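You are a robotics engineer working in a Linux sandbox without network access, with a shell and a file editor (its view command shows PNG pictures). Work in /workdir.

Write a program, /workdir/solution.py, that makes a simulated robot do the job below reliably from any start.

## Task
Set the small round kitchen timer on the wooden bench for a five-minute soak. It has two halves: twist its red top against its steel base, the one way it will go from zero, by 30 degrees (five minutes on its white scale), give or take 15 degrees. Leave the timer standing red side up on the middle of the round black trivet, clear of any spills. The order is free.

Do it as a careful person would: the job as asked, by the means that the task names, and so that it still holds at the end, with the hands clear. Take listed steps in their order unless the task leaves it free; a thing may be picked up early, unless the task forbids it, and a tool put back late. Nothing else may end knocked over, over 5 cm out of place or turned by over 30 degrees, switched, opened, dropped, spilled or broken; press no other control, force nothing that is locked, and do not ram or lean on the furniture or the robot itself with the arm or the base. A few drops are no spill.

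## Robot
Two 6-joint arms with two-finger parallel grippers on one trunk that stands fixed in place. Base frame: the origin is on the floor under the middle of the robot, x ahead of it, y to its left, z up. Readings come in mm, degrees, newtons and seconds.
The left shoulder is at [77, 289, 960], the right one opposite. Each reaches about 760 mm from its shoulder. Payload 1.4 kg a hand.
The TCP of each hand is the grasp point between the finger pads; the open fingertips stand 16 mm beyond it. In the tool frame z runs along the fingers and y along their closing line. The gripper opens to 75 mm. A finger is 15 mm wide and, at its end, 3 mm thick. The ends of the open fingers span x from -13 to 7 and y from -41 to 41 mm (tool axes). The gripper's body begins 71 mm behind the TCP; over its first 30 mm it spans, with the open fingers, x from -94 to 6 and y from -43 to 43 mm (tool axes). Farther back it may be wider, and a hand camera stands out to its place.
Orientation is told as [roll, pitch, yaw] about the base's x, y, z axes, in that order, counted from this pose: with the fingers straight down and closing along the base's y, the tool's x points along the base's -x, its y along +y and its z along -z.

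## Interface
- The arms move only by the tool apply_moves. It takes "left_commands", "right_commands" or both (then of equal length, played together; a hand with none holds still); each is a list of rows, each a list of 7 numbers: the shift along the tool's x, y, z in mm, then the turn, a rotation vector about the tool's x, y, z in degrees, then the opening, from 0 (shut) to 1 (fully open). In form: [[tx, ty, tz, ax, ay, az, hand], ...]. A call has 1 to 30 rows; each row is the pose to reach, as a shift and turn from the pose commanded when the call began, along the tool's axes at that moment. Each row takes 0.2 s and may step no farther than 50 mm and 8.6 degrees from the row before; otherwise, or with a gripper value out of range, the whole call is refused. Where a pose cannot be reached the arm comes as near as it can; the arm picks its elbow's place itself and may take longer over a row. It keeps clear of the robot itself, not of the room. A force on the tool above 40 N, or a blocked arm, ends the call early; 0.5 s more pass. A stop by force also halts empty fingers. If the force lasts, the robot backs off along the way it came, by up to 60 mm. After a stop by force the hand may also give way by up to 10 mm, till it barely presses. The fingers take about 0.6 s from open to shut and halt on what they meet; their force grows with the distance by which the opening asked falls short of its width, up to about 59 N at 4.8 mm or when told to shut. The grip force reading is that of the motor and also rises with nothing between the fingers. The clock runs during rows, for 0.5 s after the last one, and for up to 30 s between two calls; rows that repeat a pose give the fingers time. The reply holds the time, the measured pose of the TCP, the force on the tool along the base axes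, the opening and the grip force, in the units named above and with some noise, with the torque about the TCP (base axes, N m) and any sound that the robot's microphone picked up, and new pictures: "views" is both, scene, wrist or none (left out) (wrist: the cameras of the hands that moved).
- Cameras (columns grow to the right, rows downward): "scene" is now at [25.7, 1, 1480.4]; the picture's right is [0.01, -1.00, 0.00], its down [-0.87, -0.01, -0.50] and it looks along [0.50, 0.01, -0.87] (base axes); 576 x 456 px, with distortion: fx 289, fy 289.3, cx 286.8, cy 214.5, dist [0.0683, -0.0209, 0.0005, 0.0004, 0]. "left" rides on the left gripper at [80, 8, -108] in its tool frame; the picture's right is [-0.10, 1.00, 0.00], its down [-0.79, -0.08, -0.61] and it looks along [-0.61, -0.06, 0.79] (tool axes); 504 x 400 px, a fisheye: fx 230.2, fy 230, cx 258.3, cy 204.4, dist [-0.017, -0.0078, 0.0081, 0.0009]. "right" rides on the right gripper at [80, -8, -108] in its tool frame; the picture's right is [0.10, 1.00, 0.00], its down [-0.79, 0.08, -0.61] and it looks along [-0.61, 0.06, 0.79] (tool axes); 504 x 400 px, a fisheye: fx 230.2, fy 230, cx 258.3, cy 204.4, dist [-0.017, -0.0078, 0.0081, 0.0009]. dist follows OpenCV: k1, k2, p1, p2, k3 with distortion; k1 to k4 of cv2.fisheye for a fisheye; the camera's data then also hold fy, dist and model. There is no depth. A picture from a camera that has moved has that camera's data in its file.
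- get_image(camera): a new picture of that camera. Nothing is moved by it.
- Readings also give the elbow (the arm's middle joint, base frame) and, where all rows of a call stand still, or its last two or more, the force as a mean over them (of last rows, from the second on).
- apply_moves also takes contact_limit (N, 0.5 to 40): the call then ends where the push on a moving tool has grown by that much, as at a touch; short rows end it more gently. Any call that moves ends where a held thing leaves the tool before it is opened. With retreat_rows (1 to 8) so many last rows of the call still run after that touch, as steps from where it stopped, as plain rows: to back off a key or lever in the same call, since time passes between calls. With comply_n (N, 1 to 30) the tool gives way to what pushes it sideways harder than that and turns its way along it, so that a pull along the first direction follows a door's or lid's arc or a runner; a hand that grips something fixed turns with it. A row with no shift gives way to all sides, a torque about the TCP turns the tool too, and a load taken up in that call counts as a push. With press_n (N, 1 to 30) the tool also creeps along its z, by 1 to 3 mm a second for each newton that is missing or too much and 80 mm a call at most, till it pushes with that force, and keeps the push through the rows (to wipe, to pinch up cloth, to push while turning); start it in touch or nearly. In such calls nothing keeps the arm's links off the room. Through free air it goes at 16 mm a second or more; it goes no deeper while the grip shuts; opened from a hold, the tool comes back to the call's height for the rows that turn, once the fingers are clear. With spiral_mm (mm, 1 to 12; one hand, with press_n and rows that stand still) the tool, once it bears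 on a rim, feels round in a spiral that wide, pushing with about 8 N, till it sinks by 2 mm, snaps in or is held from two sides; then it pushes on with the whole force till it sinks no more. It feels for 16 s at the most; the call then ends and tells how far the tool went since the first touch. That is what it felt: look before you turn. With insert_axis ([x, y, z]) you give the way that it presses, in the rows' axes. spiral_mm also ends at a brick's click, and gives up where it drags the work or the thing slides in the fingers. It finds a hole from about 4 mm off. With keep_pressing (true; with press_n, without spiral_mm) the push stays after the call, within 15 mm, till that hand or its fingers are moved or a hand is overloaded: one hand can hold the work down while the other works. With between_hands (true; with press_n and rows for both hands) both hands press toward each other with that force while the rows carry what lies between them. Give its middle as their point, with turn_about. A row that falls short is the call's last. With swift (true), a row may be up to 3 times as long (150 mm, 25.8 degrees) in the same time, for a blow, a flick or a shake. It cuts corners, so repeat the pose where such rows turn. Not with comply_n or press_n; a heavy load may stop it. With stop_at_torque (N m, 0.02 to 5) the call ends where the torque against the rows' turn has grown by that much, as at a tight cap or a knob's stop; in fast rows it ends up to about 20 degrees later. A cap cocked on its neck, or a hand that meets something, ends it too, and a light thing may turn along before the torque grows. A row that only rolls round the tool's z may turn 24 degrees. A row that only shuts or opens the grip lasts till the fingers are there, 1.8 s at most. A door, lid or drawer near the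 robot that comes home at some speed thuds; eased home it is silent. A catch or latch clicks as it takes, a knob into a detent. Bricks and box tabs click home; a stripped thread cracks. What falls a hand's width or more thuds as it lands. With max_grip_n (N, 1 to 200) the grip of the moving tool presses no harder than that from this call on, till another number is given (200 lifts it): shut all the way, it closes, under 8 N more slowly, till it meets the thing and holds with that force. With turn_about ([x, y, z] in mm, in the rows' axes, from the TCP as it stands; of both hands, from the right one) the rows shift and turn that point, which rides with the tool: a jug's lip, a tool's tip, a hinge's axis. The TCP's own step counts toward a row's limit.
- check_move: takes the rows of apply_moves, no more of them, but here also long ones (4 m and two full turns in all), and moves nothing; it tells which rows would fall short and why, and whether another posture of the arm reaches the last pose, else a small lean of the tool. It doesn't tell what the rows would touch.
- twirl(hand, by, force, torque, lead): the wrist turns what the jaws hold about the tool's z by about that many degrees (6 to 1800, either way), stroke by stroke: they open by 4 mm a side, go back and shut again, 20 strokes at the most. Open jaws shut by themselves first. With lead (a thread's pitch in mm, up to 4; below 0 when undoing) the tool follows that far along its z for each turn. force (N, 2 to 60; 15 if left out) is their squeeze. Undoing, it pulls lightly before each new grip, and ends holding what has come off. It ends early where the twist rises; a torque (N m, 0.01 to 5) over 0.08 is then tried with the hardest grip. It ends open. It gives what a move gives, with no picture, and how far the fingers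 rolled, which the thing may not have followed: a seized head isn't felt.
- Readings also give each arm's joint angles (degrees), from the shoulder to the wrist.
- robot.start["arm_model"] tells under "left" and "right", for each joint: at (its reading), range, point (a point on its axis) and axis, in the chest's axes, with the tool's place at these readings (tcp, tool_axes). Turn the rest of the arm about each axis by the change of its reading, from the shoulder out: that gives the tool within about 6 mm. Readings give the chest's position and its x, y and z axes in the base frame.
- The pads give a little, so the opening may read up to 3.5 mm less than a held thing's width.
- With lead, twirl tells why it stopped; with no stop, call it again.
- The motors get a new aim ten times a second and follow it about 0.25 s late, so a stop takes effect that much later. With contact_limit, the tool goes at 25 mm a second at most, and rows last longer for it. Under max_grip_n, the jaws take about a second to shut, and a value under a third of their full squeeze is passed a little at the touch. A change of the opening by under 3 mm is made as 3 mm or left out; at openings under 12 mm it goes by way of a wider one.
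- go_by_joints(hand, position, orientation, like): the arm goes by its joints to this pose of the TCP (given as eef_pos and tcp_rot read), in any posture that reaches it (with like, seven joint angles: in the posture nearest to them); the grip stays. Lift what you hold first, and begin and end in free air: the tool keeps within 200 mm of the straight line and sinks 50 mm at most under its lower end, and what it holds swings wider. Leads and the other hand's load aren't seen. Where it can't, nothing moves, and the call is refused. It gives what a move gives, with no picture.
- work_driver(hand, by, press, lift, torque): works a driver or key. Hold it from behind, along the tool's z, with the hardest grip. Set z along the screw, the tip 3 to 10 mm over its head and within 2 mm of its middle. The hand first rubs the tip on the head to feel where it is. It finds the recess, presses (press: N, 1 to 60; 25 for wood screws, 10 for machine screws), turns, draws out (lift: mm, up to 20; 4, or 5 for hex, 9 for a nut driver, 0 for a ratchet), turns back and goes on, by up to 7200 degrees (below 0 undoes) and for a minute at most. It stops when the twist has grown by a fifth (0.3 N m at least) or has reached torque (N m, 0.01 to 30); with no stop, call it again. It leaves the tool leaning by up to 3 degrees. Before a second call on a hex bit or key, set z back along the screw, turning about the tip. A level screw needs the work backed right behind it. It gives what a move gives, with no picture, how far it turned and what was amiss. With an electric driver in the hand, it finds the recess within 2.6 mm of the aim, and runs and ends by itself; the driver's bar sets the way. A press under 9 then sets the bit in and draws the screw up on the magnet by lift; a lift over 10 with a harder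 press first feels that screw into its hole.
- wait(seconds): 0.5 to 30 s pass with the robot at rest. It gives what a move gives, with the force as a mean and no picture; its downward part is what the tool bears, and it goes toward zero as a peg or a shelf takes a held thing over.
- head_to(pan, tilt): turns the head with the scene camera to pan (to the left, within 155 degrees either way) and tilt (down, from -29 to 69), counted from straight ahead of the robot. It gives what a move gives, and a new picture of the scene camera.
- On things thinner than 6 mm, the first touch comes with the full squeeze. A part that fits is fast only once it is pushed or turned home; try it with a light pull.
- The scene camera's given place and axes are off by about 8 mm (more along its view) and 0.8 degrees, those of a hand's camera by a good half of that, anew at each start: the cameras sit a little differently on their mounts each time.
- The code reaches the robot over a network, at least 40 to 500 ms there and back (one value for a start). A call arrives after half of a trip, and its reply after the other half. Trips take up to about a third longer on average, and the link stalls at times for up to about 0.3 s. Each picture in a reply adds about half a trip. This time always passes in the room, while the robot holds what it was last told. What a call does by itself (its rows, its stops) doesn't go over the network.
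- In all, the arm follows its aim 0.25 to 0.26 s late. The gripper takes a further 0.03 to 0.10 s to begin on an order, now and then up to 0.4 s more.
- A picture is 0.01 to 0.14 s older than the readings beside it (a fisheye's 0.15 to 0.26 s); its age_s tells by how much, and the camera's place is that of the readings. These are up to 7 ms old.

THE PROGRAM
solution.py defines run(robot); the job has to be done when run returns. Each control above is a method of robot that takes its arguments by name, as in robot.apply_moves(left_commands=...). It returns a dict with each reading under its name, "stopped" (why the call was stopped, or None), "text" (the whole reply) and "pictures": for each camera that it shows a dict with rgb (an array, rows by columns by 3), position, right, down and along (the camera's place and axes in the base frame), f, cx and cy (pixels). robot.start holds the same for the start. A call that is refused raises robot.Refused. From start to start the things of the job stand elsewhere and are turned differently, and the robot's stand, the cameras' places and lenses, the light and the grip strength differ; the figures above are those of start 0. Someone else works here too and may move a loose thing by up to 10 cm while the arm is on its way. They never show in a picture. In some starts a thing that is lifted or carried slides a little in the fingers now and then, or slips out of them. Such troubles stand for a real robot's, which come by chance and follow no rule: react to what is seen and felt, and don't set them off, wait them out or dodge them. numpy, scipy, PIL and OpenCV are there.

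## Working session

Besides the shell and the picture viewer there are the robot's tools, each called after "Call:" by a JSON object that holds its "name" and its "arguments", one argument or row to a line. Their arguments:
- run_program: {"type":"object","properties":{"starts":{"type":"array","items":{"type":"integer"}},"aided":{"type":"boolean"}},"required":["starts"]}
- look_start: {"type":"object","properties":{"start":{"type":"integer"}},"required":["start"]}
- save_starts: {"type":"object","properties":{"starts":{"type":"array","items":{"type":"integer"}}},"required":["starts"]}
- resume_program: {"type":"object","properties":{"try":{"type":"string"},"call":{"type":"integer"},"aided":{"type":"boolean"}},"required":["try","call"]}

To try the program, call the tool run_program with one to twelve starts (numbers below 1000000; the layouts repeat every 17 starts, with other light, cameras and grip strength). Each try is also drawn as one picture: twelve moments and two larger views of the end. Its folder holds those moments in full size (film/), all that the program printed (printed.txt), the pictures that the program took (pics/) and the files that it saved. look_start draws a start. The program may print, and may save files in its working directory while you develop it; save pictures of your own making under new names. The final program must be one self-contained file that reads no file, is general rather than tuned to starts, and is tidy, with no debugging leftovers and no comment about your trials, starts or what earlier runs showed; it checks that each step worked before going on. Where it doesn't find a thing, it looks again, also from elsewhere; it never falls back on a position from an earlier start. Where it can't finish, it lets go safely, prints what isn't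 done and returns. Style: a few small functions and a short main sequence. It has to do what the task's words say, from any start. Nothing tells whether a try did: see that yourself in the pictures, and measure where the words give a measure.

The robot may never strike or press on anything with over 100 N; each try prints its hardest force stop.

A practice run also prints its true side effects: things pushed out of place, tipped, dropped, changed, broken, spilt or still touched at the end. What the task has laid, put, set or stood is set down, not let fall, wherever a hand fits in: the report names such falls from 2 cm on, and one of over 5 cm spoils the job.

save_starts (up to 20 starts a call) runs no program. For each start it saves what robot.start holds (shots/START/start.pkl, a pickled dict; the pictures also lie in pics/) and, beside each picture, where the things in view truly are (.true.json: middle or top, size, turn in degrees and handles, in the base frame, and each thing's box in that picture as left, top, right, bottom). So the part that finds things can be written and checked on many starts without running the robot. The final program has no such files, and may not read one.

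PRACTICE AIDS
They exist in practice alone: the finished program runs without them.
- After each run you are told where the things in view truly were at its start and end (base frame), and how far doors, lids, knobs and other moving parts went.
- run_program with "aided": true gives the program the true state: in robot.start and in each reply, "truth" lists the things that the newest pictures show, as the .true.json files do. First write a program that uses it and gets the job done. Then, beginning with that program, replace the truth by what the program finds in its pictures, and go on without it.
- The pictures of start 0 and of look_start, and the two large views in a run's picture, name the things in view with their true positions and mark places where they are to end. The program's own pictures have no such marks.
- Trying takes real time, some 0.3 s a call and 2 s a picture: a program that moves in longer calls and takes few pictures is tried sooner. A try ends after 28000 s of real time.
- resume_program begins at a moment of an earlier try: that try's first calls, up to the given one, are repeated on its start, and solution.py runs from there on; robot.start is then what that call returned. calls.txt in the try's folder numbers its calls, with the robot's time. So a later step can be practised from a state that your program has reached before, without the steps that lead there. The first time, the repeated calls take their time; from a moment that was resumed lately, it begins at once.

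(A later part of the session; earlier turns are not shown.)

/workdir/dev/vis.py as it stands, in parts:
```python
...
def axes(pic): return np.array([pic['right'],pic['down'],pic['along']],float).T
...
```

View /workdir/dev/v.png

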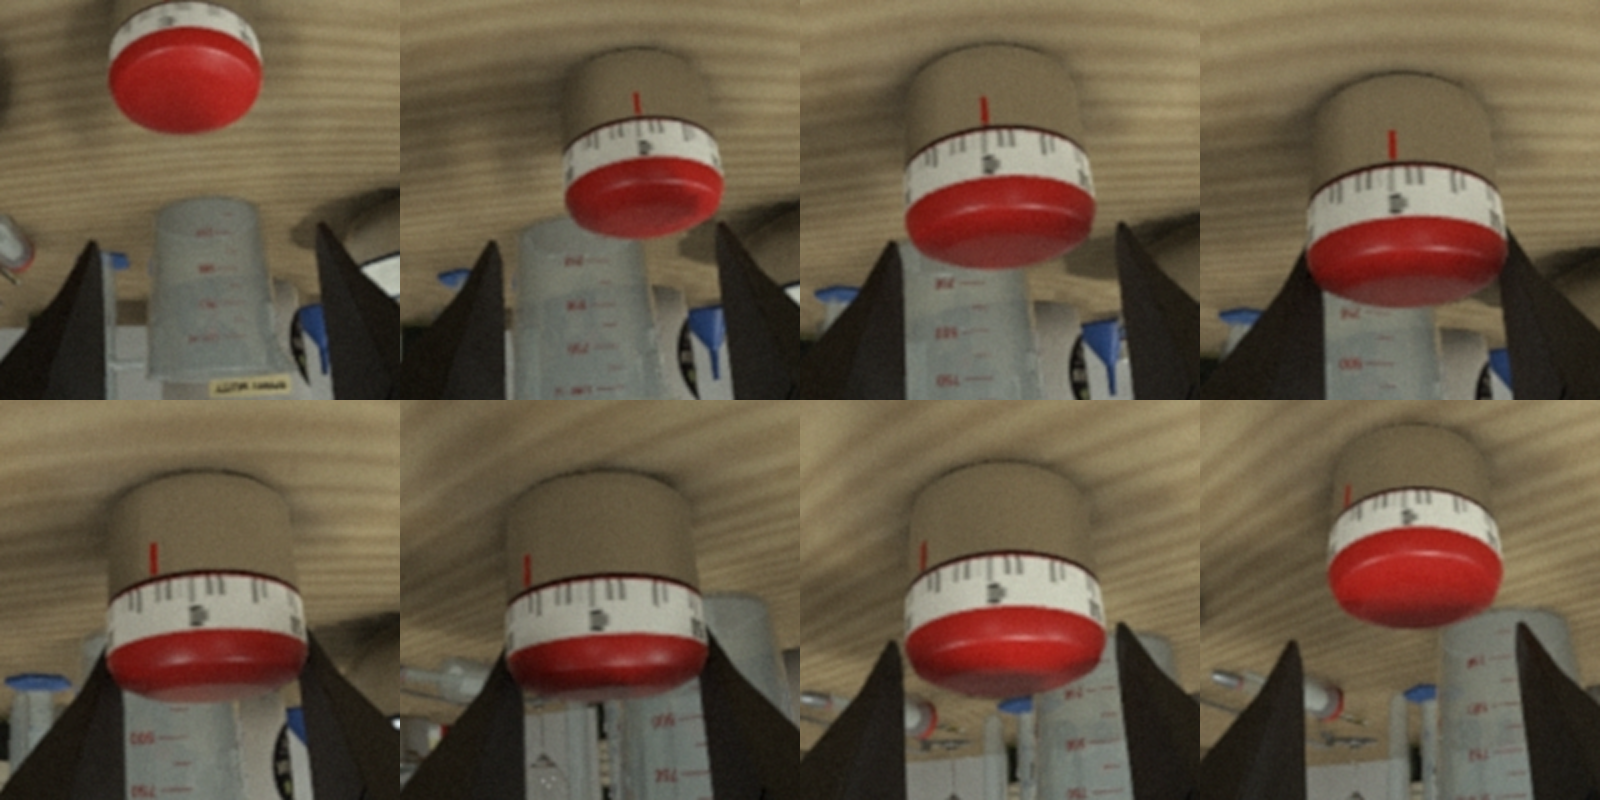

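```bash
cd /workdir; cat > dev/p1_vision.py <<'EOF'
"""Set the kitchen timer to five minutes and stand it on the middle of the trivet.

One hand takes the red top, presses the steel base on to the bench so that it stays put, and
twists. The setting is then read off the scale, and the timer is carried low to the trivet.
Lengths are in mm and angles in degrees, in the robot's base frame.
"""
from collections import namedtuple

import cv2
import numpy as np
from scipy.ndimage import gaussian_filter1d, map_coordinates
from scipy.optimize import least_squares
from scipy.spatial.transform import Rotation

BENCH = 740.0                       # height of the bench top
TIMER_RADIUS = 31.0
CAP = [(31, 49), (29.5, 54), (27, 56), (15, 60.9), (0, 62)]     # (radius, height) of the red top
POINTER_HEIGHTS = np.arange(26.0, 32.0)                         # the red mark on the steel base
NUMERAL_HEIGHTS = np.arange(42.0, 47.1, 0.5)                    # one numeral every 60 degrees
NUMERAL_OFFSET = 3.0                # a numeral stands this far beside its own tick
TRIVET_RADIUS, TRIVET_HEIGHT = 90.0, 18.0
RIM = [(90, 10), (90, 18)]          # (radius, height) of the trivet's rim

UP = np.array([0.0, 0.0, 1.0])
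Body = namedtuple("Body", "foot upright")       # middle of a thing's underside, and its lean


class Unfinished(Exception):
    """The job cannot be carried on."""


# ---------------------------------------------------------------- geometry

def unit(v):
    return v / np.linalg.norm(v, axis=-1, keepdims=True)


def wrap(angle):
    return (angle + 180) % 360 - 180


def bearing(v):
    return np.degrees(np.arctan2(v[1], v[0]))


def heading(angle):
    angle = np.radians(angle)
    return np.stack([np.cos(angle), np.sin(angle), np.zeros_like(angle)], axis=-1)


def apart(a, b):
    """Distance across the bench."""
    return np.linalg.norm((a - b)[..., :2], axis=-1)


def turned(vector):
    return Rotation.from_rotvec(vector, degrees=True).as_matrix()


def turn_of(matrix):
    return Rotation.from_matrix(matrix).as_rotvec(degrees=True)


def surface(body, profile):
    """Points on a round thing of this profile."""
    ring = heading(np.arange(0, 360, 5.0))
    return body.foot + np.vstack([r * ring + z * UP for r, z in profile]) @ body.upright.T


def bench_grid(xs, ys):
    return np.stack(np.meshgrid(xs, ys, [BENCH]), axis=-1).reshape(-1, 3)


# ---------------------------------------------------------------- seeing

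class View:
    """A picture together with its camera's place and lens."""

    def __init__(self, picture, shift=0.0):
        self.rgb = picture["rgb"].astype(np.float32)
        self.origin = np.asarray(picture["position"]) + shift
        self.axes = np.column_stack([picture[key] for key in ("right", "down", "along")])
        self.focal = np.array([picture["f"], picture["fy"]])
        self.centre = np.array([picture["cx"], picture["cy"]])
        self.angles = np.linspace(0, 1.05, 300)
        t, k = self.angles, np.asarray(picture["dist"])
        if picture["model"] != "fisheye":
            t, k = np.tan(t), k[[0, 1, 4]]
        self.radii = t * np.polyval([*k[::-1], 1], t * t)

    def pixels(self, points):
        v = (points - self.origin) @ self.axes
        angle = np.arctan2(np.linalg.norm(v[..., :2], axis=-1), v[..., 2])
        radius = np.interp(angle, self.angles, self.radii, right=5.0)
        return self.centre + self.focal * radius[..., None] * unit(v[..., :2] + 1e-9)

    def rays(self, pixels):
        m = (pixels - self.centre) / self.focal + 1e-9
        angle = np.interp(np.linalg.norm(m, axis=-1), self.radii, self.angles)[..., None]
        return np.concatenate([np.sin(angle) * unit(m), np.cos(angle)], axis=-1) @ self.axes.T

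    def redness(self):
        """About 0 on wood and grey and over 1 on red, whatever the colour cast."""
        r, g, b = np.log(cv2.GaussianBlur(self.rgb, (0, 0), 0.7) + 10).transpose(2, 0, 1)
        hue, warmth, lit = r - 2 * g + b, r - g, g > np.median(g)
        return np.minimum(hue - np.median(hue[lit]), 1.5 * (warmth - np.median(warmth[lit])))


def sample(image, pixels):
    """The image's values at these pixels; not a number outside it."""
    return map_coordinates(image, [pixels[..., 1], pixels[..., 0]], order=1, cval=np.nan)


def edge_near(image, pixels, reach, least):
    """Where the image falls most steeply outwards, near the convex outline of these pixels."""
    hull = cv2.convexHull(pixels.astype(np.float32))[:, 0]
    hull = np.vstack([hull, hull[:1]])
    length = np.r_[0, np.cumsum(np.linalg.norm(np.diff(hull, axis=0), axis=1))]
    stations = np.linspace(0, length[-1], 90, endpoint=False)
    points = np.column_stack([np.interp(stations, length, hull[:, k]) for k in (0, 1)])
    normals = unit(np.roll(points, -2, 0) - np.roll(points, 2, 0))[:, ::-1] * [1, -1]
    steps = np.arange(-reach, reach + 0.1, 0.25)
    values = sample(image, points[:, None] + steps[:, None] * normals[:, None])
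    fall = np.nan_to_num(-4 * gaussian_filter1d(values, 3, order=1, mode="nearest"))
    return (points + steps[fall.argmax(1), None] * normals)[fall.max(1) > least]


def fit_outline(view, edge, profile, guess):
    """The pose at which a round thing shows this edge, and the number of points that agree."""
    rays = view.rays(edge)
    middle = unit(guess.foot + profile[0][1] * UP - view.origin)
    across = unit(np.cross(middle, view.axes[:, 0]))
    frame = np.column_stack([across, np.cross(middle, across), middle])
    sides = heading(np.arange(0, 360, 3.0))[:, :2].T
    height_weight = np.sum((guess.foot - view.origin) ** 2) / 4e5     # size tells little from afar

    def extents(directions):
        local = directions @ frame
        return local[:, :2] / np.maximum(local[:, 2:], 1e-3) @ sides

    def body(x):
        return Body(guess.foot + x[:3], turned([x[3], x[4], 0]) @ guess.upright)

    def misses(x):
        return (seen - extents(surface(body(x), profile) - view.origin).max(0)).max(1) * view.focal[0]

    def residuals(x, scale):
        miss = misses(x)
        softened = scale * np.sign(miss) * np.sqrt(np.log1p((miss / scale) ** 2))
        return np.r_[softened, height_weight * (guess.foot[2] + x[2] - BENCH), x[3:] / 3]

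    seen, x = extents(rays), np.zeros(5)
    for scale in (3.0, 0.6):
        x = least_squares(residuals, x, args=(scale,), ftol=1e-3, max_nfev=20).x
    return body(x), np.sum(np.abs(misses(x)) < 1.0)


def lean_of(body):
    return np.linalg.norm(turn_of(body.upright)[:2])


def find_timer(view):
    """The timer, told by the size, height and shape of its red top; None if it is not seen."""
    mask = cv2.morphologyEx(np.uint8(view.redness() > 0.45), cv2.MORPH_OPEN, np.ones((3, 3)))
    red = view.rgb[..., 0] - 1.25 * view.rgb[..., 1]
    best, most = None, 55
    for blob in cv2.findContours(mask, cv2.RETR_EXTERNAL, cv2.CHAIN_APPROX_NONE)[0]:
        if cv2.contourArea(blob) < 50:
            continue
        rays = view.rays(blob[:, 0])
        middle = unit(rays.mean(0))
        distance = TIMER_RADIUS / np.linalg.norm(np.cross(rays, middle), axis=1).max()
        foot = view.origin + distance * middle - CAP[1][1] * UP
        if abs(foot[2] - BENCH - 15) > 30 + 0.2 * distance:
            continue
        edge = edge_near(red, blob[:, 0], 4, 5)
        if len(edge) > most:
            timer, agree = fit_outline(view, edge, CAP, Body(foot, np.eye(3)))
            on_bench = 280 < timer.foot[0] < 800 and abs(timer.foot[1]) < 550
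            if agree > most and on_bench and lean_of(timer) < 40:
                best, most = timer, agree
    return best


def find_trivet(view, places, upright=np.eye(3)):
    """The trivet, a dark disc with light wood round it, near one of these places, or None."""
    light = cv2.GaussianBlur(view.rgb[..., 0], (0, 0), 0.7)
    ring = heading(np.arange(0, 360, 12.0))
    rings = np.array([r * ring for r in TRIVET_RADIUS + np.array([-12, -4, 10, 20])])
    rings = (rings + TRIVET_HEIGHT * UP) @ upright.T
    values = sample(light, view.pixels(places[:, None, None] + rings))
    inside, outside = values[:, :2].min(1), values[:, 2:].min(1)
    score = np.nan_to_num((outside - inside) / (outside + inside + 10)).clip(0, 0.35).sum(1)
    trivet = Body(places[score.argmax()], upright)
    distance = np.linalg.norm(trivet.foot - view.origin)
    for reach in (14, 8, 4, 0):
        outline = view.pixels(surface(trivet, RIM))
        edge = edge_near(-light, outline, 3 + reach * view.focal[0] / distance, 4)
        if len(edge) < 20:
            return None
        trivet, agree = fit_outline(view, edge, RIM, trivet)
    return trivet if agree > 30 and lean_of(trivet) < 12 else None


def read_dial(view, timer):
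    """The way the pointer faces and the angle that it shows on the scale; None if it is hidden."""
    towards = timer.upright.T @ (view.origin - timer.foot)
    half = np.degrees(np.arccos(TIMER_RADIUS / max(apart(towards, 0), 50))) - 15
    angles = bearing(towards) + np.arange(-half, half)

    def around(image, heights):
        wall = TIMER_RADIUS * heading(angles) + heights[:, None, None] * UP
        return sample(image, view.pixels(timer.foot + wall @ timer.upright.T)).mean(0)

    red, white = around(view.redness(), POINTER_HEIGHTS), around(view.rgb[..., 1], NUMERAL_HEIGHTS)
    if np.isnan(red + white).any() or red.max() - np.median(red) < 0.2:
        return None
    pointer = angles[gaussian_filter1d(red, 1.5).argmax()]
    paper = cv2.morphologyEx(white[None], cv2.MORPH_CLOSE, np.ones((1, 25)))[0]
    ink = (0.92 - white / paper).clip(0)
    phase = np.degrees(np.angle(np.sum(ink * np.exp(6j * np.radians(angles))))) / 6
    if ink.sum() < 0.5:
        return None
    return pointer, (pointer - phase - NUMERAL_OFFSET + 7) % 60 - 7
EOF
cat > dev/t_start.py <<'EOF'
import sys,pickle,json,time; sys.path.insert(0,'dev')
from p1_vision import *
np.set_printoptions(precision=1,suppress=True,linewidth=200)
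for i in range(17):
    s=pickle.load(open(f'shots/{i}/start.pkl','rb'))
    tr={}
    for c in ('scene','left','right'):
        for o in json.load(open(f'shots/{i}/pics/000_{c}.true.json'))['things']:
            if 'centre' in o: tr[o['name']]=np.array([*o['centre'][:2],740])
    for c in ('scene','left','right'):
        v=View(s['pictures'][c]); t0=time.time()
        t=find_timer(v); t1=time.time()
        k=find_trivet(v,bench_grid(np.arange(330,760,10.),np.arange(-450,451,10.)))
        f=lambda b,n: 'None' if b is None else '%s %s'%(b.foot-tr.get(n,0),turn_of(b.upright)[:2])
        print(i,c[0],'timer %-36s trivet %-36s'%(f(t,'kitchen timer'),f(k,'trivet')),'%.2f %.2f'%(t1-t0,time.time()-t1))
EOF
python3 dev/t_start.py
```

```text
0 s timer [ 4.3 -4.3 -0. ] [-0.8  1. ]         trivet [ 4.6 -7.5  0.1] [-0.3 -0.8]         0.03 0.13
0 l timer [10.   2.1 -4.7] [ 1.  -0.4]         trivet [11.2  8.9 -0.2] [ 2.3 -0.8]         0.01 0.09
0 r timer [-12.4  10.9   0.3] [1.4 0.6]        trivet [-9.4  8.5  0.2] [0.6 1.7]           0.03 0.09
1 s timer [ 7.4 -2.  -0. ] [-0.5  1.2]         trivet [ 61.5 322.3   0. ] [ 5.4 10.2]      0.02 0.10
1 l timer [ 38.2 -30.1   4.4] [-1.3 -9.2]      trivet [  6.9 -46.6   0.2] [-3.1 -3.9]      0.02 0.10
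1 r timer None                                 trivet [ 4.8 -5.1 -0.9] [-1.5  0.9]         0.03 0.09
2 s timer [-15.5  -9.6  -0. ] [-1.6  4. ]      trivet [-11.8 -10.2  -0. ] [-1.9  1.5]      0.02 0.09
2 l timer [-7.  -9.2 -1.2] [-1.1  1.9]         trivet [ -6.1 -12.8   0.1] [-1.4  1. ]      0.01 0.08
2 r timer None                                 trivet [-11.2   7.3  -4.5] [0.7 2.7]        0.02 0.09
3 s timer None                                 trivet None                                 0.01 0.10
3 l timer [ 7.4 19.  -0.3] [-0.3 -1.1]         trivet [29.8  7.9  0.3] [-1.1 -1.6]         0.01 0.09
3 r timer None                                 trivet [-11.5  24.6   0.5] [1.5 1.4]        0.02 0.09
4 s timer [ 1.2 11.6 -0. ] [-0.4 -0.6]         trivet [-2.3  3.4  0.1] [ 0.7 -2.3]         0.02 0.09
4 l timer [-21.4   7.6  -0.2] [-0.1  4.8]      trivet [ 1.   6.  -5.3] [1.6 3.3]           0.02 0.10
4 r timer None                                 trivet [2.2 6.9 0.4] [ 1.1 -0.8]            0.00 0.09
5 s timer [-4.5 -3.5 -0. ] [-1.1  1.5]         trivet [111.5 486.8  -0. ] [-5.7  8.7]      0.02 0.09
5 l timer [11.7  0.2 -0.7] [-1.1 -1.2]         trivet [20.6 -6.8  0.6] [-1.  -0.9]         0.01 0.09
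5 r timer None                                 trivet [6.9 0.2 1.4] [-0.6 -0.5]            0.00 0.10
6 s timer [ 8.8  6.2 -0. ] [-1.3  0.2]         trivet [133.  355.9   0. ] [-8.6  1.8]      0.02 0.10
6 l timer [-3.9  1.9 -4. ] [0.5 4. ]           trivet [-5.5 11.3 -0.2] [2.4 3.5]           0.01 0.11
6 r timer [27.4 -8.7 -0.4] [ 0.1 -0.4]         trivet [  7.1 -17.9  -1.7] [0.6 0.8]        0.03 0.09
7 s timer [-4. -3. -0.] [-0.8  1.7]            trivet [ 93.1 446.2   0. ] [0.7 3. ]        0.02 0.10
7 l timer [ 13.1 -17.4  -0.1] [-2.7 -1.7]      trivet None                                 0.01 0.09
7 r timer None                                 trivet [-11.4 -20.2  -1.4] [-3.3  5. ]      0.00 0.10
8 s timer [ 4.8 -3.7 -0. ] [-0.6  1. ]         trivet [ 7.6 -5.4  0. ] [-0.  -4.2]         0.02 0.09
8 l timer [8.1 2.2 1. ] [-0.5 -2.3]            trivet [20.  -9.5  1.3] [-0.9 -1.4]         0.01 0.10
8 r timer None                                 trivet [25.4 20.9  1.3] [ 1.1 -6.4]         0.01 0.10
9 s timer [-10.9  -3.8  -0. ] [-0.7  0.8]      trivet [ 53.2 427.5   0. ] [-4.4  6. ]      0.02 0.09
9 l timer [-3.5 -1.9 -4. ] [-0.1  3.4]         trivet [-3.6  2.8 -0.7] [0.8 2.7]           0.04 0.09
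9 r timer [-18.6 -48.7  -1. ] [-6.5  5.2]      trivet [-23.5 -36.5  -2.9] [-3.3  6.4]      0.03 0.10
10 s timer [-16.2 -11.7  -0. ] [-0.5  4.1]      trivet [-14.8  -9.8  -0.1] [-1.4  3.6]      0.02 0.10
10 l timer [-18.7   7.2  -8.2] [2.  3.7]        trivet [-36.7  22.2  -3.2] [5.5 4.5]        0.03 0.12
10 r timer [13.3 37.3  3.1] [ 5.7 -2.9]         trivet [ 3.1 19.2  2.6] [ 2.5 -1.6]         0.01 0.09
11 s timer [ -5.1 -12.7  -0. ] [-0.4  2.8]      trivet [ -7.6 -11.7  -0. ] [1.6 1.5]        0.02 0.10
11 l timer [  2.  -15.7  -0.1] [1.4 2.4]        trivet [  5.8 -26.5  -0. ] [-2.9  1.2]      0.02 0.08
11 r timer None                                 trivet [-4.4  8.2 -6. ] [1.2 1.5]           0.04 0.09
12 s timer [ 7.8 -1.8 -0. ] [-0.4  1.4]         trivet [ 3.9 -4.2  0. ] [ 0.7 -0.7]         0.02 0.09
12 l timer [ 22.7 -17.4  -0. ] [-1. -4.]        trivet [ 12.5 -18.9   2.2] [-0.4 -2.5]      0.02 0.09
12 r timer None                                 trivet [19.3 14.5  8.2] [ 3.6 -6.5]         0.00 0.09
13 s timer [-1.1 13.2 -0. ] [-0.1  3. ]         trivet [-1.7 13.8 -0. ] [1.5 1.9]           0.02 0.09
13 l timer [-46.5  14.3  -1.1] [4.7 7.2]        trivet None                                 0.04 0.09
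13 r timer [-7.3 -5.6 -1.4] [0.  2.9]           trivet [-5.2 -4.7 -5.3] [-0.3  2.8]         0.03 0.09
14 s timer [17.3  5.5 -0. ] [-0.4  0. ]         trivet [ 9.7 -0.4  0. ] [ 0.2 -0.6]         0.02 0.08
14 l timer [-42.3  -0.6  -0.7] [-1.1  7.8]      trivet [-14.7   3.5  -0.1] [-0.5  4.6]      0.03 0.09
14 r timer None                                 trivet [ 3.6 -7.7  0.9] [0.6 0.7]           0.02 0.09
15 s timer [-9.9  5.4 -0. ] [-1.5  2.2]         trivet None                                 0.02 0.09
15 l timer [-0.3 -1.6 -2.1] [0.3 3.6]           trivet [-0.7  4.4 -0.7] [2.  1.3]           0.03 0.09
15 r timer None                                 trivet [ 4.7  2.4 -0.3] [ 0. -0.]           0.01 0.09
16 s timer [21.9  4.3 -0. ] [-0.1 -0.7]         trivet [141.  431.3   0. ] [ 2.1 -2.3]      0.01 0.09
16 l timer [ 25.1 -24.    2.1] [-2.6 -6.4]      trivet None                                 0.03 0.11
16 r timer [21.7 28.3  0. ] [ 2.2 -0.8]         trivet [4.3 7.2 2.3] [ 1.3 -2.7]            0.04 0.09
```

```bash
cd /workdir; cat > dev/p2_hand.py <<'EOF'


# ---------------------------------------------------------------- the hands

FINGERS_DOWN = np.diag([-1.0, 1.0, -1.0])
FINGERTIP = np.array([7.0, 0.0, 16.0])          # tool frame, between the open fingers' corners
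FINGER_GAP = 75.0
JOINT_STIFFNESS = np.array([80, 80, 80, 80, 10, 10, 10.0])      # N m per radian


def posture(yaw, tilt):
    """Tool axes with the fingers leaning `tilt` from the vertical towards the bearing `yaw`."""
    return turned(yaw * UP) @ turned([0, -tilt, 0]) @ FINGERS_DOWN


def finger_corner(patch, outwards, downwards):
    """Inner edge and tip of the dark finger in a patch, or None if it does not stand out."""
    level = (np.percentile(patch[downwards > 20], 20) + np.median(patch[downwards < 20])) / 2
    labels = cv2.connectedComponents(np.uint8(patch < level))[1]
    finger = labels == np.bincount(labels[-1], weights=labels[-1] > 0).argmax()
    top = finger.any(1).argmax()
    inner = outwards[finger[top + 24:top + 80].argmax(1)]
    wedge = top > 0 and len(inner) > 40 and 320 < finger[top:top + 24].sum() < 700
    return (np.median(inner), downwards[top]) if wedge and inner.std() < 0.7 else None


class Hand:
    """One arm: its readings, the pose last commanded, and its camera."""

    def __init__(self, robot, name):
        self.robot, self.name = robot, name
        self.model = robot.start["arm_model"][name]
        self.shoulder = np.array(self.model["point"][0]) + robot.start["chest position"]
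        self.note(robot.start)
        self.aim, self.aim_axes, self.opening = self.tcp, self.axes, 1.0
        self.brightest, self.camera_shift = 0.0, None

    def note(self, reply):
        self.reply = reply
        self.tcp = np.array(reply[f"{self.name}_eef_pos"])
        turn = Rotation.from_euler("xyz", reply[f"{self.name}_tcp_rot"], degrees=True)
        self.axes = turn.as_matrix() @ FINGERS_DOWN

    def command(self, point, axes, step=30.0, turn_step=6.0, look=False):
        """Command this pose along a straight line; tell whether the call ran as asked."""
        shift, turn = self.aim_axes.T @ (point - self.aim), turn_of(self.aim_axes.T @ axes)
        count = max(np.linalg.norm(shift) / step, np.linalg.norm(turn) / turn_step, 1)
        count = min(int(np.ceil(count)), 28)
        shares = [k / count for k in range(1, count + 1)] + [1.0, 1.0] * look
        rows = [np.r_[share * shift, share * turn, self.opening].tolist() for share in shares]
        self.note(self.robot.apply_moves(**{f"{self.name}_commands": rows},
                                         views="wrist" if look else "none"))
        whole = not self.reply["stopped"] and "out of reach" not in self.reply["text"]
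        self.aim, self.aim_axes = (point, axes) if whole else (self.tcp, self.axes)
        return whole

    def steer(self, shift, axes=None, **how):
        """Shift the hand as it is read, and turn it to these axes, allowing for its lag."""
        turn = np.eye(3) if axes is None else axes @ self.axes.T
        return self.command(self.aim + shift, turn @ self.aim_axes, **how)

    def set_opening(self, opening, look=False):
        self.opening = opening
        self.steer(np.zeros(3), look=look)

    def holds_timer(self):
        width = self.reply[f"{self.name}_gripper_width"]
        return abs(width - 2 * TIMER_RADIUS) < 5 and not self.reply["stopped"]

    def give(self, force):
        """How far to shift and turn the command so that the soft joints push with this force."""
        turn, offset, joints = np.eye(3), np.zeros(3), []
        angles = np.array(self.reply[f"{self.name}_joint angles"]) - self.model["at"]
        for point, axis, angle in zip(np.array(self.model["point"]), np.array(self.model["axis"]), angles):
            joints.append((turn @ point + offset, turn @ axis))
            step = turned(axis * angle)
            turn, offset = turn @ step, offset + turn @ (point - step @ point)
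        tcp = turn @ self.model["tcp"] + offset
        levers = np.array([np.cross(axis, tcp - point) for point, axis in joints])
        bends = levers @ force / 1000 / JOINT_STIFFNESS
        return bends @ levers, turned(np.degrees(bends @ [axis for _, axis in joints]))

    def view(self):
        shift = np.zeros(3) if self.camera_shift is None else self.axes @ self.camera_shift
        return View(self.reply["pictures"][self.name], shift)

    def calibrate(self):
        """Find how the camera truly sits from the open fingertips, the same in every picture."""
        if self.camera_shift is not None:
            return
        view = self.view()
        self.brightest = np.maximum(self.brightest, view.rgb[..., 0])
        sight = FINGERTIP - self.axes.T @ (view.origin - self.tcp)
        side = np.array([0.0, 1.0, 0.0])
        down = unit(np.cross(sight, side))
        outwards, downwards = np.arange(20, 70, 0.25), np.arange(-18, 36, 0.25)
        corners = []
        for sign in (-1, 1):
            plane = FINGERTIP + sign * outwards[:, None] * side + downwards[:, None, None] * down
            patch = sample(self.brightest, view.pixels(self.tcp + plane @ self.axes.T))
            corners.append(finger_corner(patch, outwards, downwards))
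        if None in corners or abs(corners[0][1] - corners[1][1]) > 2:
            return
        (left, left_tip), (right, right_tip) = corners
        seen = sight + side * (right - left) / 2 + down * (left_tip + right_tip) / 2
        self.camera_shift = sight - seen * FINGER_GAP / (left + right)
EOF
cat > dev/wrap.py <<'EOF'


# ======== development wrapper
import pickle as _pk, time as _tm
np.set_printoptions(precision=1, suppress=True, linewidth=220)
class _Proxy:
    def __init__(s, r): s._r = r; s.start = r.start; s.Refused = r.Refused; s.log = [('start', {}, r.start, {})]
    def __getattr__(s, name):
        f = getattr(s._r, name)
        def call(**kw):
            import sys
            rep = f(**kw); fr = sys._getframe(1); names = []; me = fr.f_locals.get('self')
            while fr and len(names) < 6 and fr.f_code.co_name != '_run': names.append(fr.f_code.co_name); fr = fr.f_back
            names = [n for n in names if n not in ('command', 'steer', 'run', '<module>')]
            extra = {'shift': getattr(me, 'camera_shift', None), 'hand': getattr(me, 'name', None)}
            s.log.append(('/'.join(names[::-1]), kw, rep, extra))
            t = ''
            if rep.get('pictures'):
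                for o in rep.get('truth', []) or []:
                    if o['name'] == 'dial': t += ' dial %s' % o['now']
                    if o['name'] == 'kitchen timer': t += ' base %s yaw %s tilt %s' % (o['centre'], o['yaw'], o['tilt'])
            h = extra['hand']; line = '#%d %s t%s' % (len(s.log) - 1, s.log[-1][0], rep.get('t'))
            if h and name == 'apply_moves':
                row = np.array(kw[h + '_commands'][-1]); aim = me.aim + me.aim_axes @ row[:3]; p = np.array(rep[h + '_eef_pos'])
                line += ' %s p%s r%s lag%s F%s w%s' % (h[0], p, np.array(rep[h + '_tcp_rot']), p - aim, np.array(rep[h + '_contact_force']), rep[h + '_gripper_width'])
            print(line, rep.get('stopped') or '', t)
            for l in rep['text'].split('\n'):
                if not l.startswith(('t:', 'left_', 'right_', 'chest', 'head', 'left joints', 'right joints', 'taken')): print('      !!', l)
            return rep
        return call
def _spy(name):
    f = globals()[name]
    def g(*a, **k):
        o = f(*a, **k)
        print('      ', name, (o.foot, turn_of(o.upright)[:2]) if isinstance(o, Body) else np.array(o) if o is not None else None)
        return o
    globals()[name] = g
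for _n in ('find_timer', 'find_trivet', 'read_dial'): _spy(_n)
_inner = run
def _run(p): _inner(p)
def run(robot):
    p = _Proxy(robot)
    try: _run(p)
    finally: _pk.dump(p.log, open('log.pkl', 'wb'))
EOF
cat > dev/e5.py <<'EOF'
GRIP=54.
def run(robot):
    L,R=Hand(robot,'left'),Hand(robot,'right')
    for h in (L,R):
        h.calibrate(); h.command(np.array([300,np.sign(h.shoulder[1])*380,1000.]),posture(0,0),look=True); h.calibrate(); print(h.camera_shift)
    v=View(robot.head_to(pan=0,tilt=58)['pictures']['scene']); timer=find_timer(v)
    h=L
    h.command(timer.foot+130*UP,posture(bearing(timer.foot-h.shoulder),30),look=True); h.calibrate(); timer=find_timer(h.view())
    for tilt,press,ang in ((15,15,33),(25,15,-25),(35,15,25),(35,20,-25),(25,20,25),(15,20,-25)):
        yaw=bearing(timer.foot-h.shoulder)
        if apart(timer.foot,h.shoulder)>465+4.3*tilt: continue
        print('=====',tilt,press,ang)
        for _ in range(12):
            off=timer.upright.T@(h.tcp-timer.foot)-GRIP*UP; miss,gap=apart(off,0),off[2]
            if _ and miss<4 and abs(gap)<2.5: break
            height=35 if miss>6 or not _ else 12 if gap>22 else 0
            h.steer(timer.foot+timer.upright@UP*(GRIP+height)-h.tcp,timer.upright@posture(yaw+ang/2,tilt) if height==35 else None,step=12,look=True)
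            timer=find_timer(h.view())
        h.set_opening(0.,look=True); find_timer(h.view())
        axis=timer.upright@UP; tcp,axes=h.tcp,h.axes
        sh,tu=h.give(-press*axis); print('give',sh,turn_of(tu))
        h.command(tcp+sh,tu@axes,step=10,look=True); find_timer(h.view())
        axes=turned(-ang*axis)@axes
        h.command(tcp+sh,tu@axes,turn_step=3,look=True); find_timer(h.view())
        h.command(tcp,axes,step=10,look=True); find_timer(h.view())
        h.set_opening(1.)
        h.steer(50*UP,step=12)
        h.steer(timer.foot+90*UP-h.tcp,posture(yaw,30),look=True); timer=find_timer(h.view()); read_dial(h.view(),timer)
EOF
cat dev/p1_vision.py dev/p2_hand.py dev/e5.py dev/wrap.py > solution.py
```

```text
(no output)
```

Call:
{"name": "run_program", "arguments": {
  "starts": [6],
  "aided": true
}}

```text
start 6: the program ran to its end; ended at 153 s after 69 calls; force stops 0; side effects: none; picture: runs/006_start6/film.png
truly, at the start (base frame, mm): dial middle [469.0, 175.0, 788.0], turned to 0.0 degrees (shut 0.0, open 355.0); kitchen timer middle [469.0, 175.0, 757.0], turned -49.0 degrees; trivet top [527.0, -54.0, 758.0], turned 178.0 degrees; trivet middle [527.0, -54.0, 749.0], turned 178.0 degrees
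truly, at the end (base frame, mm): dial middle [512.0, 88.0, 788.0], turned to 12.2 degrees (shut 0.0, open 355.0); kitchen timer middle [512.0, 88.0, 757.0], turned -49.0 degrees; trivet top [527.0, -54.0, 758.0], turned 178.0 degrees; trivet middle [527.0, -54.0, 749.0], turned 178.0 degrees; airlock middle [755.0, 34.0, 758.0], turned 90.0 degrees; hydrometer middle [825.0, -18.0, 747.0], turned 90.0 degrees; measuring jug middle [780.0, 210.0, 812.0], turned -90.0 degrees; ladle middle [840.0, -120.0, 784.0], turned -178.0 degrees; measuring cylinder middle [885.0, 110.0, 865.0], turned -90.0 degrees; enamel bowl middle [780.0, 430.0, 773.0], turned 0.0 degrees
truly, parts that move: dial turns from 0 (shut) to 355 (open) degrees: 0 at the start, 0 to 38.6 on the way, 12.2 at the end
] lag[0.7 0.8 0.4] F[ 2.9 -0.9  0.3] w74.8  
#58  t128.9 l p[508.   92.7 831.6] r[ -1.8 -22.3 -36.4] lag[-3.   2.7 -9.7] F[ 0.1  0.5 -1.9] w74.8  
#59  t130.7 l p[513.6  87.4 832.5] r[  0.2 -30.1 -25.4] lag[-0.1  2.2 -6. ] F[ 4.6 -1.8 -0.8] w74.8   dial 38.0 base [512.0, 88.0, 757.0] yaw -49.0 tilt 0
       find_timer (array([510. ,  89.1, 737.8]), array([-0.4,  1.5]))
       read_dial None
===== 15 20 -25
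#60  t132.8 l p[511.3  87.8 836.5] r[ -0.8 -15.4 -37. ] lag[-1.3  0.3  3.7] F[-5.7  2.2 -1.2] w74.8   dial 37.8 base [512.0, 88.0, 757.0] yaw -49.0 tilt 0
       find_timer (array([510.2,  91. , 739.7]), array([-0.9,  1.5]))
#61  t134.7 l p[514.   88.5 809.8] r[ -0.6 -15.5 -37.2] lag[ 0.9 -3.2  7.9] F[0.2 0.4 1.9] w74.8   dial 37.6 base [512.0, 88.0, 757.0] yaw -49.0 tilt 0
       find_timer (array([510.4,  91.5, 740.3]), array([-0.6,  1.6]))
#62  t136.5 l p[512.6  92.1 794. ] r[ -0.5 -15.6 -37.2] lag[ 1.5 -3.1  7.6] F[-0.4 -0.1  1.8] w74.8   dial 37.4 base [512.0, 88.0, 757.0] yaw -49.0 tilt 0
       find_timer (array([511.2,  91.6, 740. ]), array([-0.2,  1.7]))
#63 set_opening t138.2 l p[512.7  92.4 793.8] r[ -0.8 -15.5 -37.2] lag[ 1.6 -2.8  7.4] F[-5.   2.6  1.1] w60.5   dial 37.4 base [512.0, 88.0, 757.0] yaw -49.0 tilt 0
       find_timer (array([510.7,  92.2, 740.1]), array([0.3, 1.9]))
give [-50.   21.5 -76.2] [ 5.7 12.6 -0.1]
#64  t141.4 l p[511.   92.3 792. ] r[ -1.1 -13.9 -37.3] lag[ 48.3 -21.6  74.4] F[-1.4 -0.1 22.1] w60.5   dial 37.2 base [513.0, 88.0, 757.0] yaw -49.0 tilt 1
       find_timer (array([508.6,  91.9, 738. ]), array([0.3, 2.7]))
#65  t144.5 l p[511.1  91.5 791.8] r[  0.2 -13.5 -13.1] lag[ 48.4 -22.4  74.2] F[-2.2  1.4 21.9] w60.5   dial 13.2 base [513.0, 88.0, 757.0] yaw -48.0 tilt 0
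       find_timer (array([509.4,  91.4, 737.9]), array([0.2, 2.1]))
#66  t147.8 l p[512.8  91.5 794.5] r[ -0.1 -15.1 -12.5] lag[ 0.1 -0.9  0.7] F[ 1.4 -1.2  0.8] w60.5   dial 12.8 base [513.0, 88.0, 758.0] yaw -48.0 tilt 1
       find_timer (array([512.3,  90.8, 740.3]), array([-0.4,  0.7]))
#67 set_opening t149.2 l p[512.7  91.5 794.5] r[ -0.1 -15.1 -12.6] lag[ 0.  -0.9  0.7] F[ 1.6 -2.5  0.4] w74.5  
#68  t151.0 l p[509.1  93.4 833.4] r[  0.2 -14.  -12.7] lag[ -3.6   1.  -10.4] F[ 1.4 -0.6 -2.3] w74.5  
#69  t152.9 l p[513.6  91.5 835.4] r[ -0.1 -30.1 -24.4] lag[-1.2  0.9 -5. ] F[ 4.4 -2.2 -0.7] w74.5   dial 12.2 base [512.0, 88.0, 757.0] yaw -49.0 tilt 0
       find_timer (array([510.5,  90.3, 737.7]), array([-0.5,  1.6]))
       read_dial None
```

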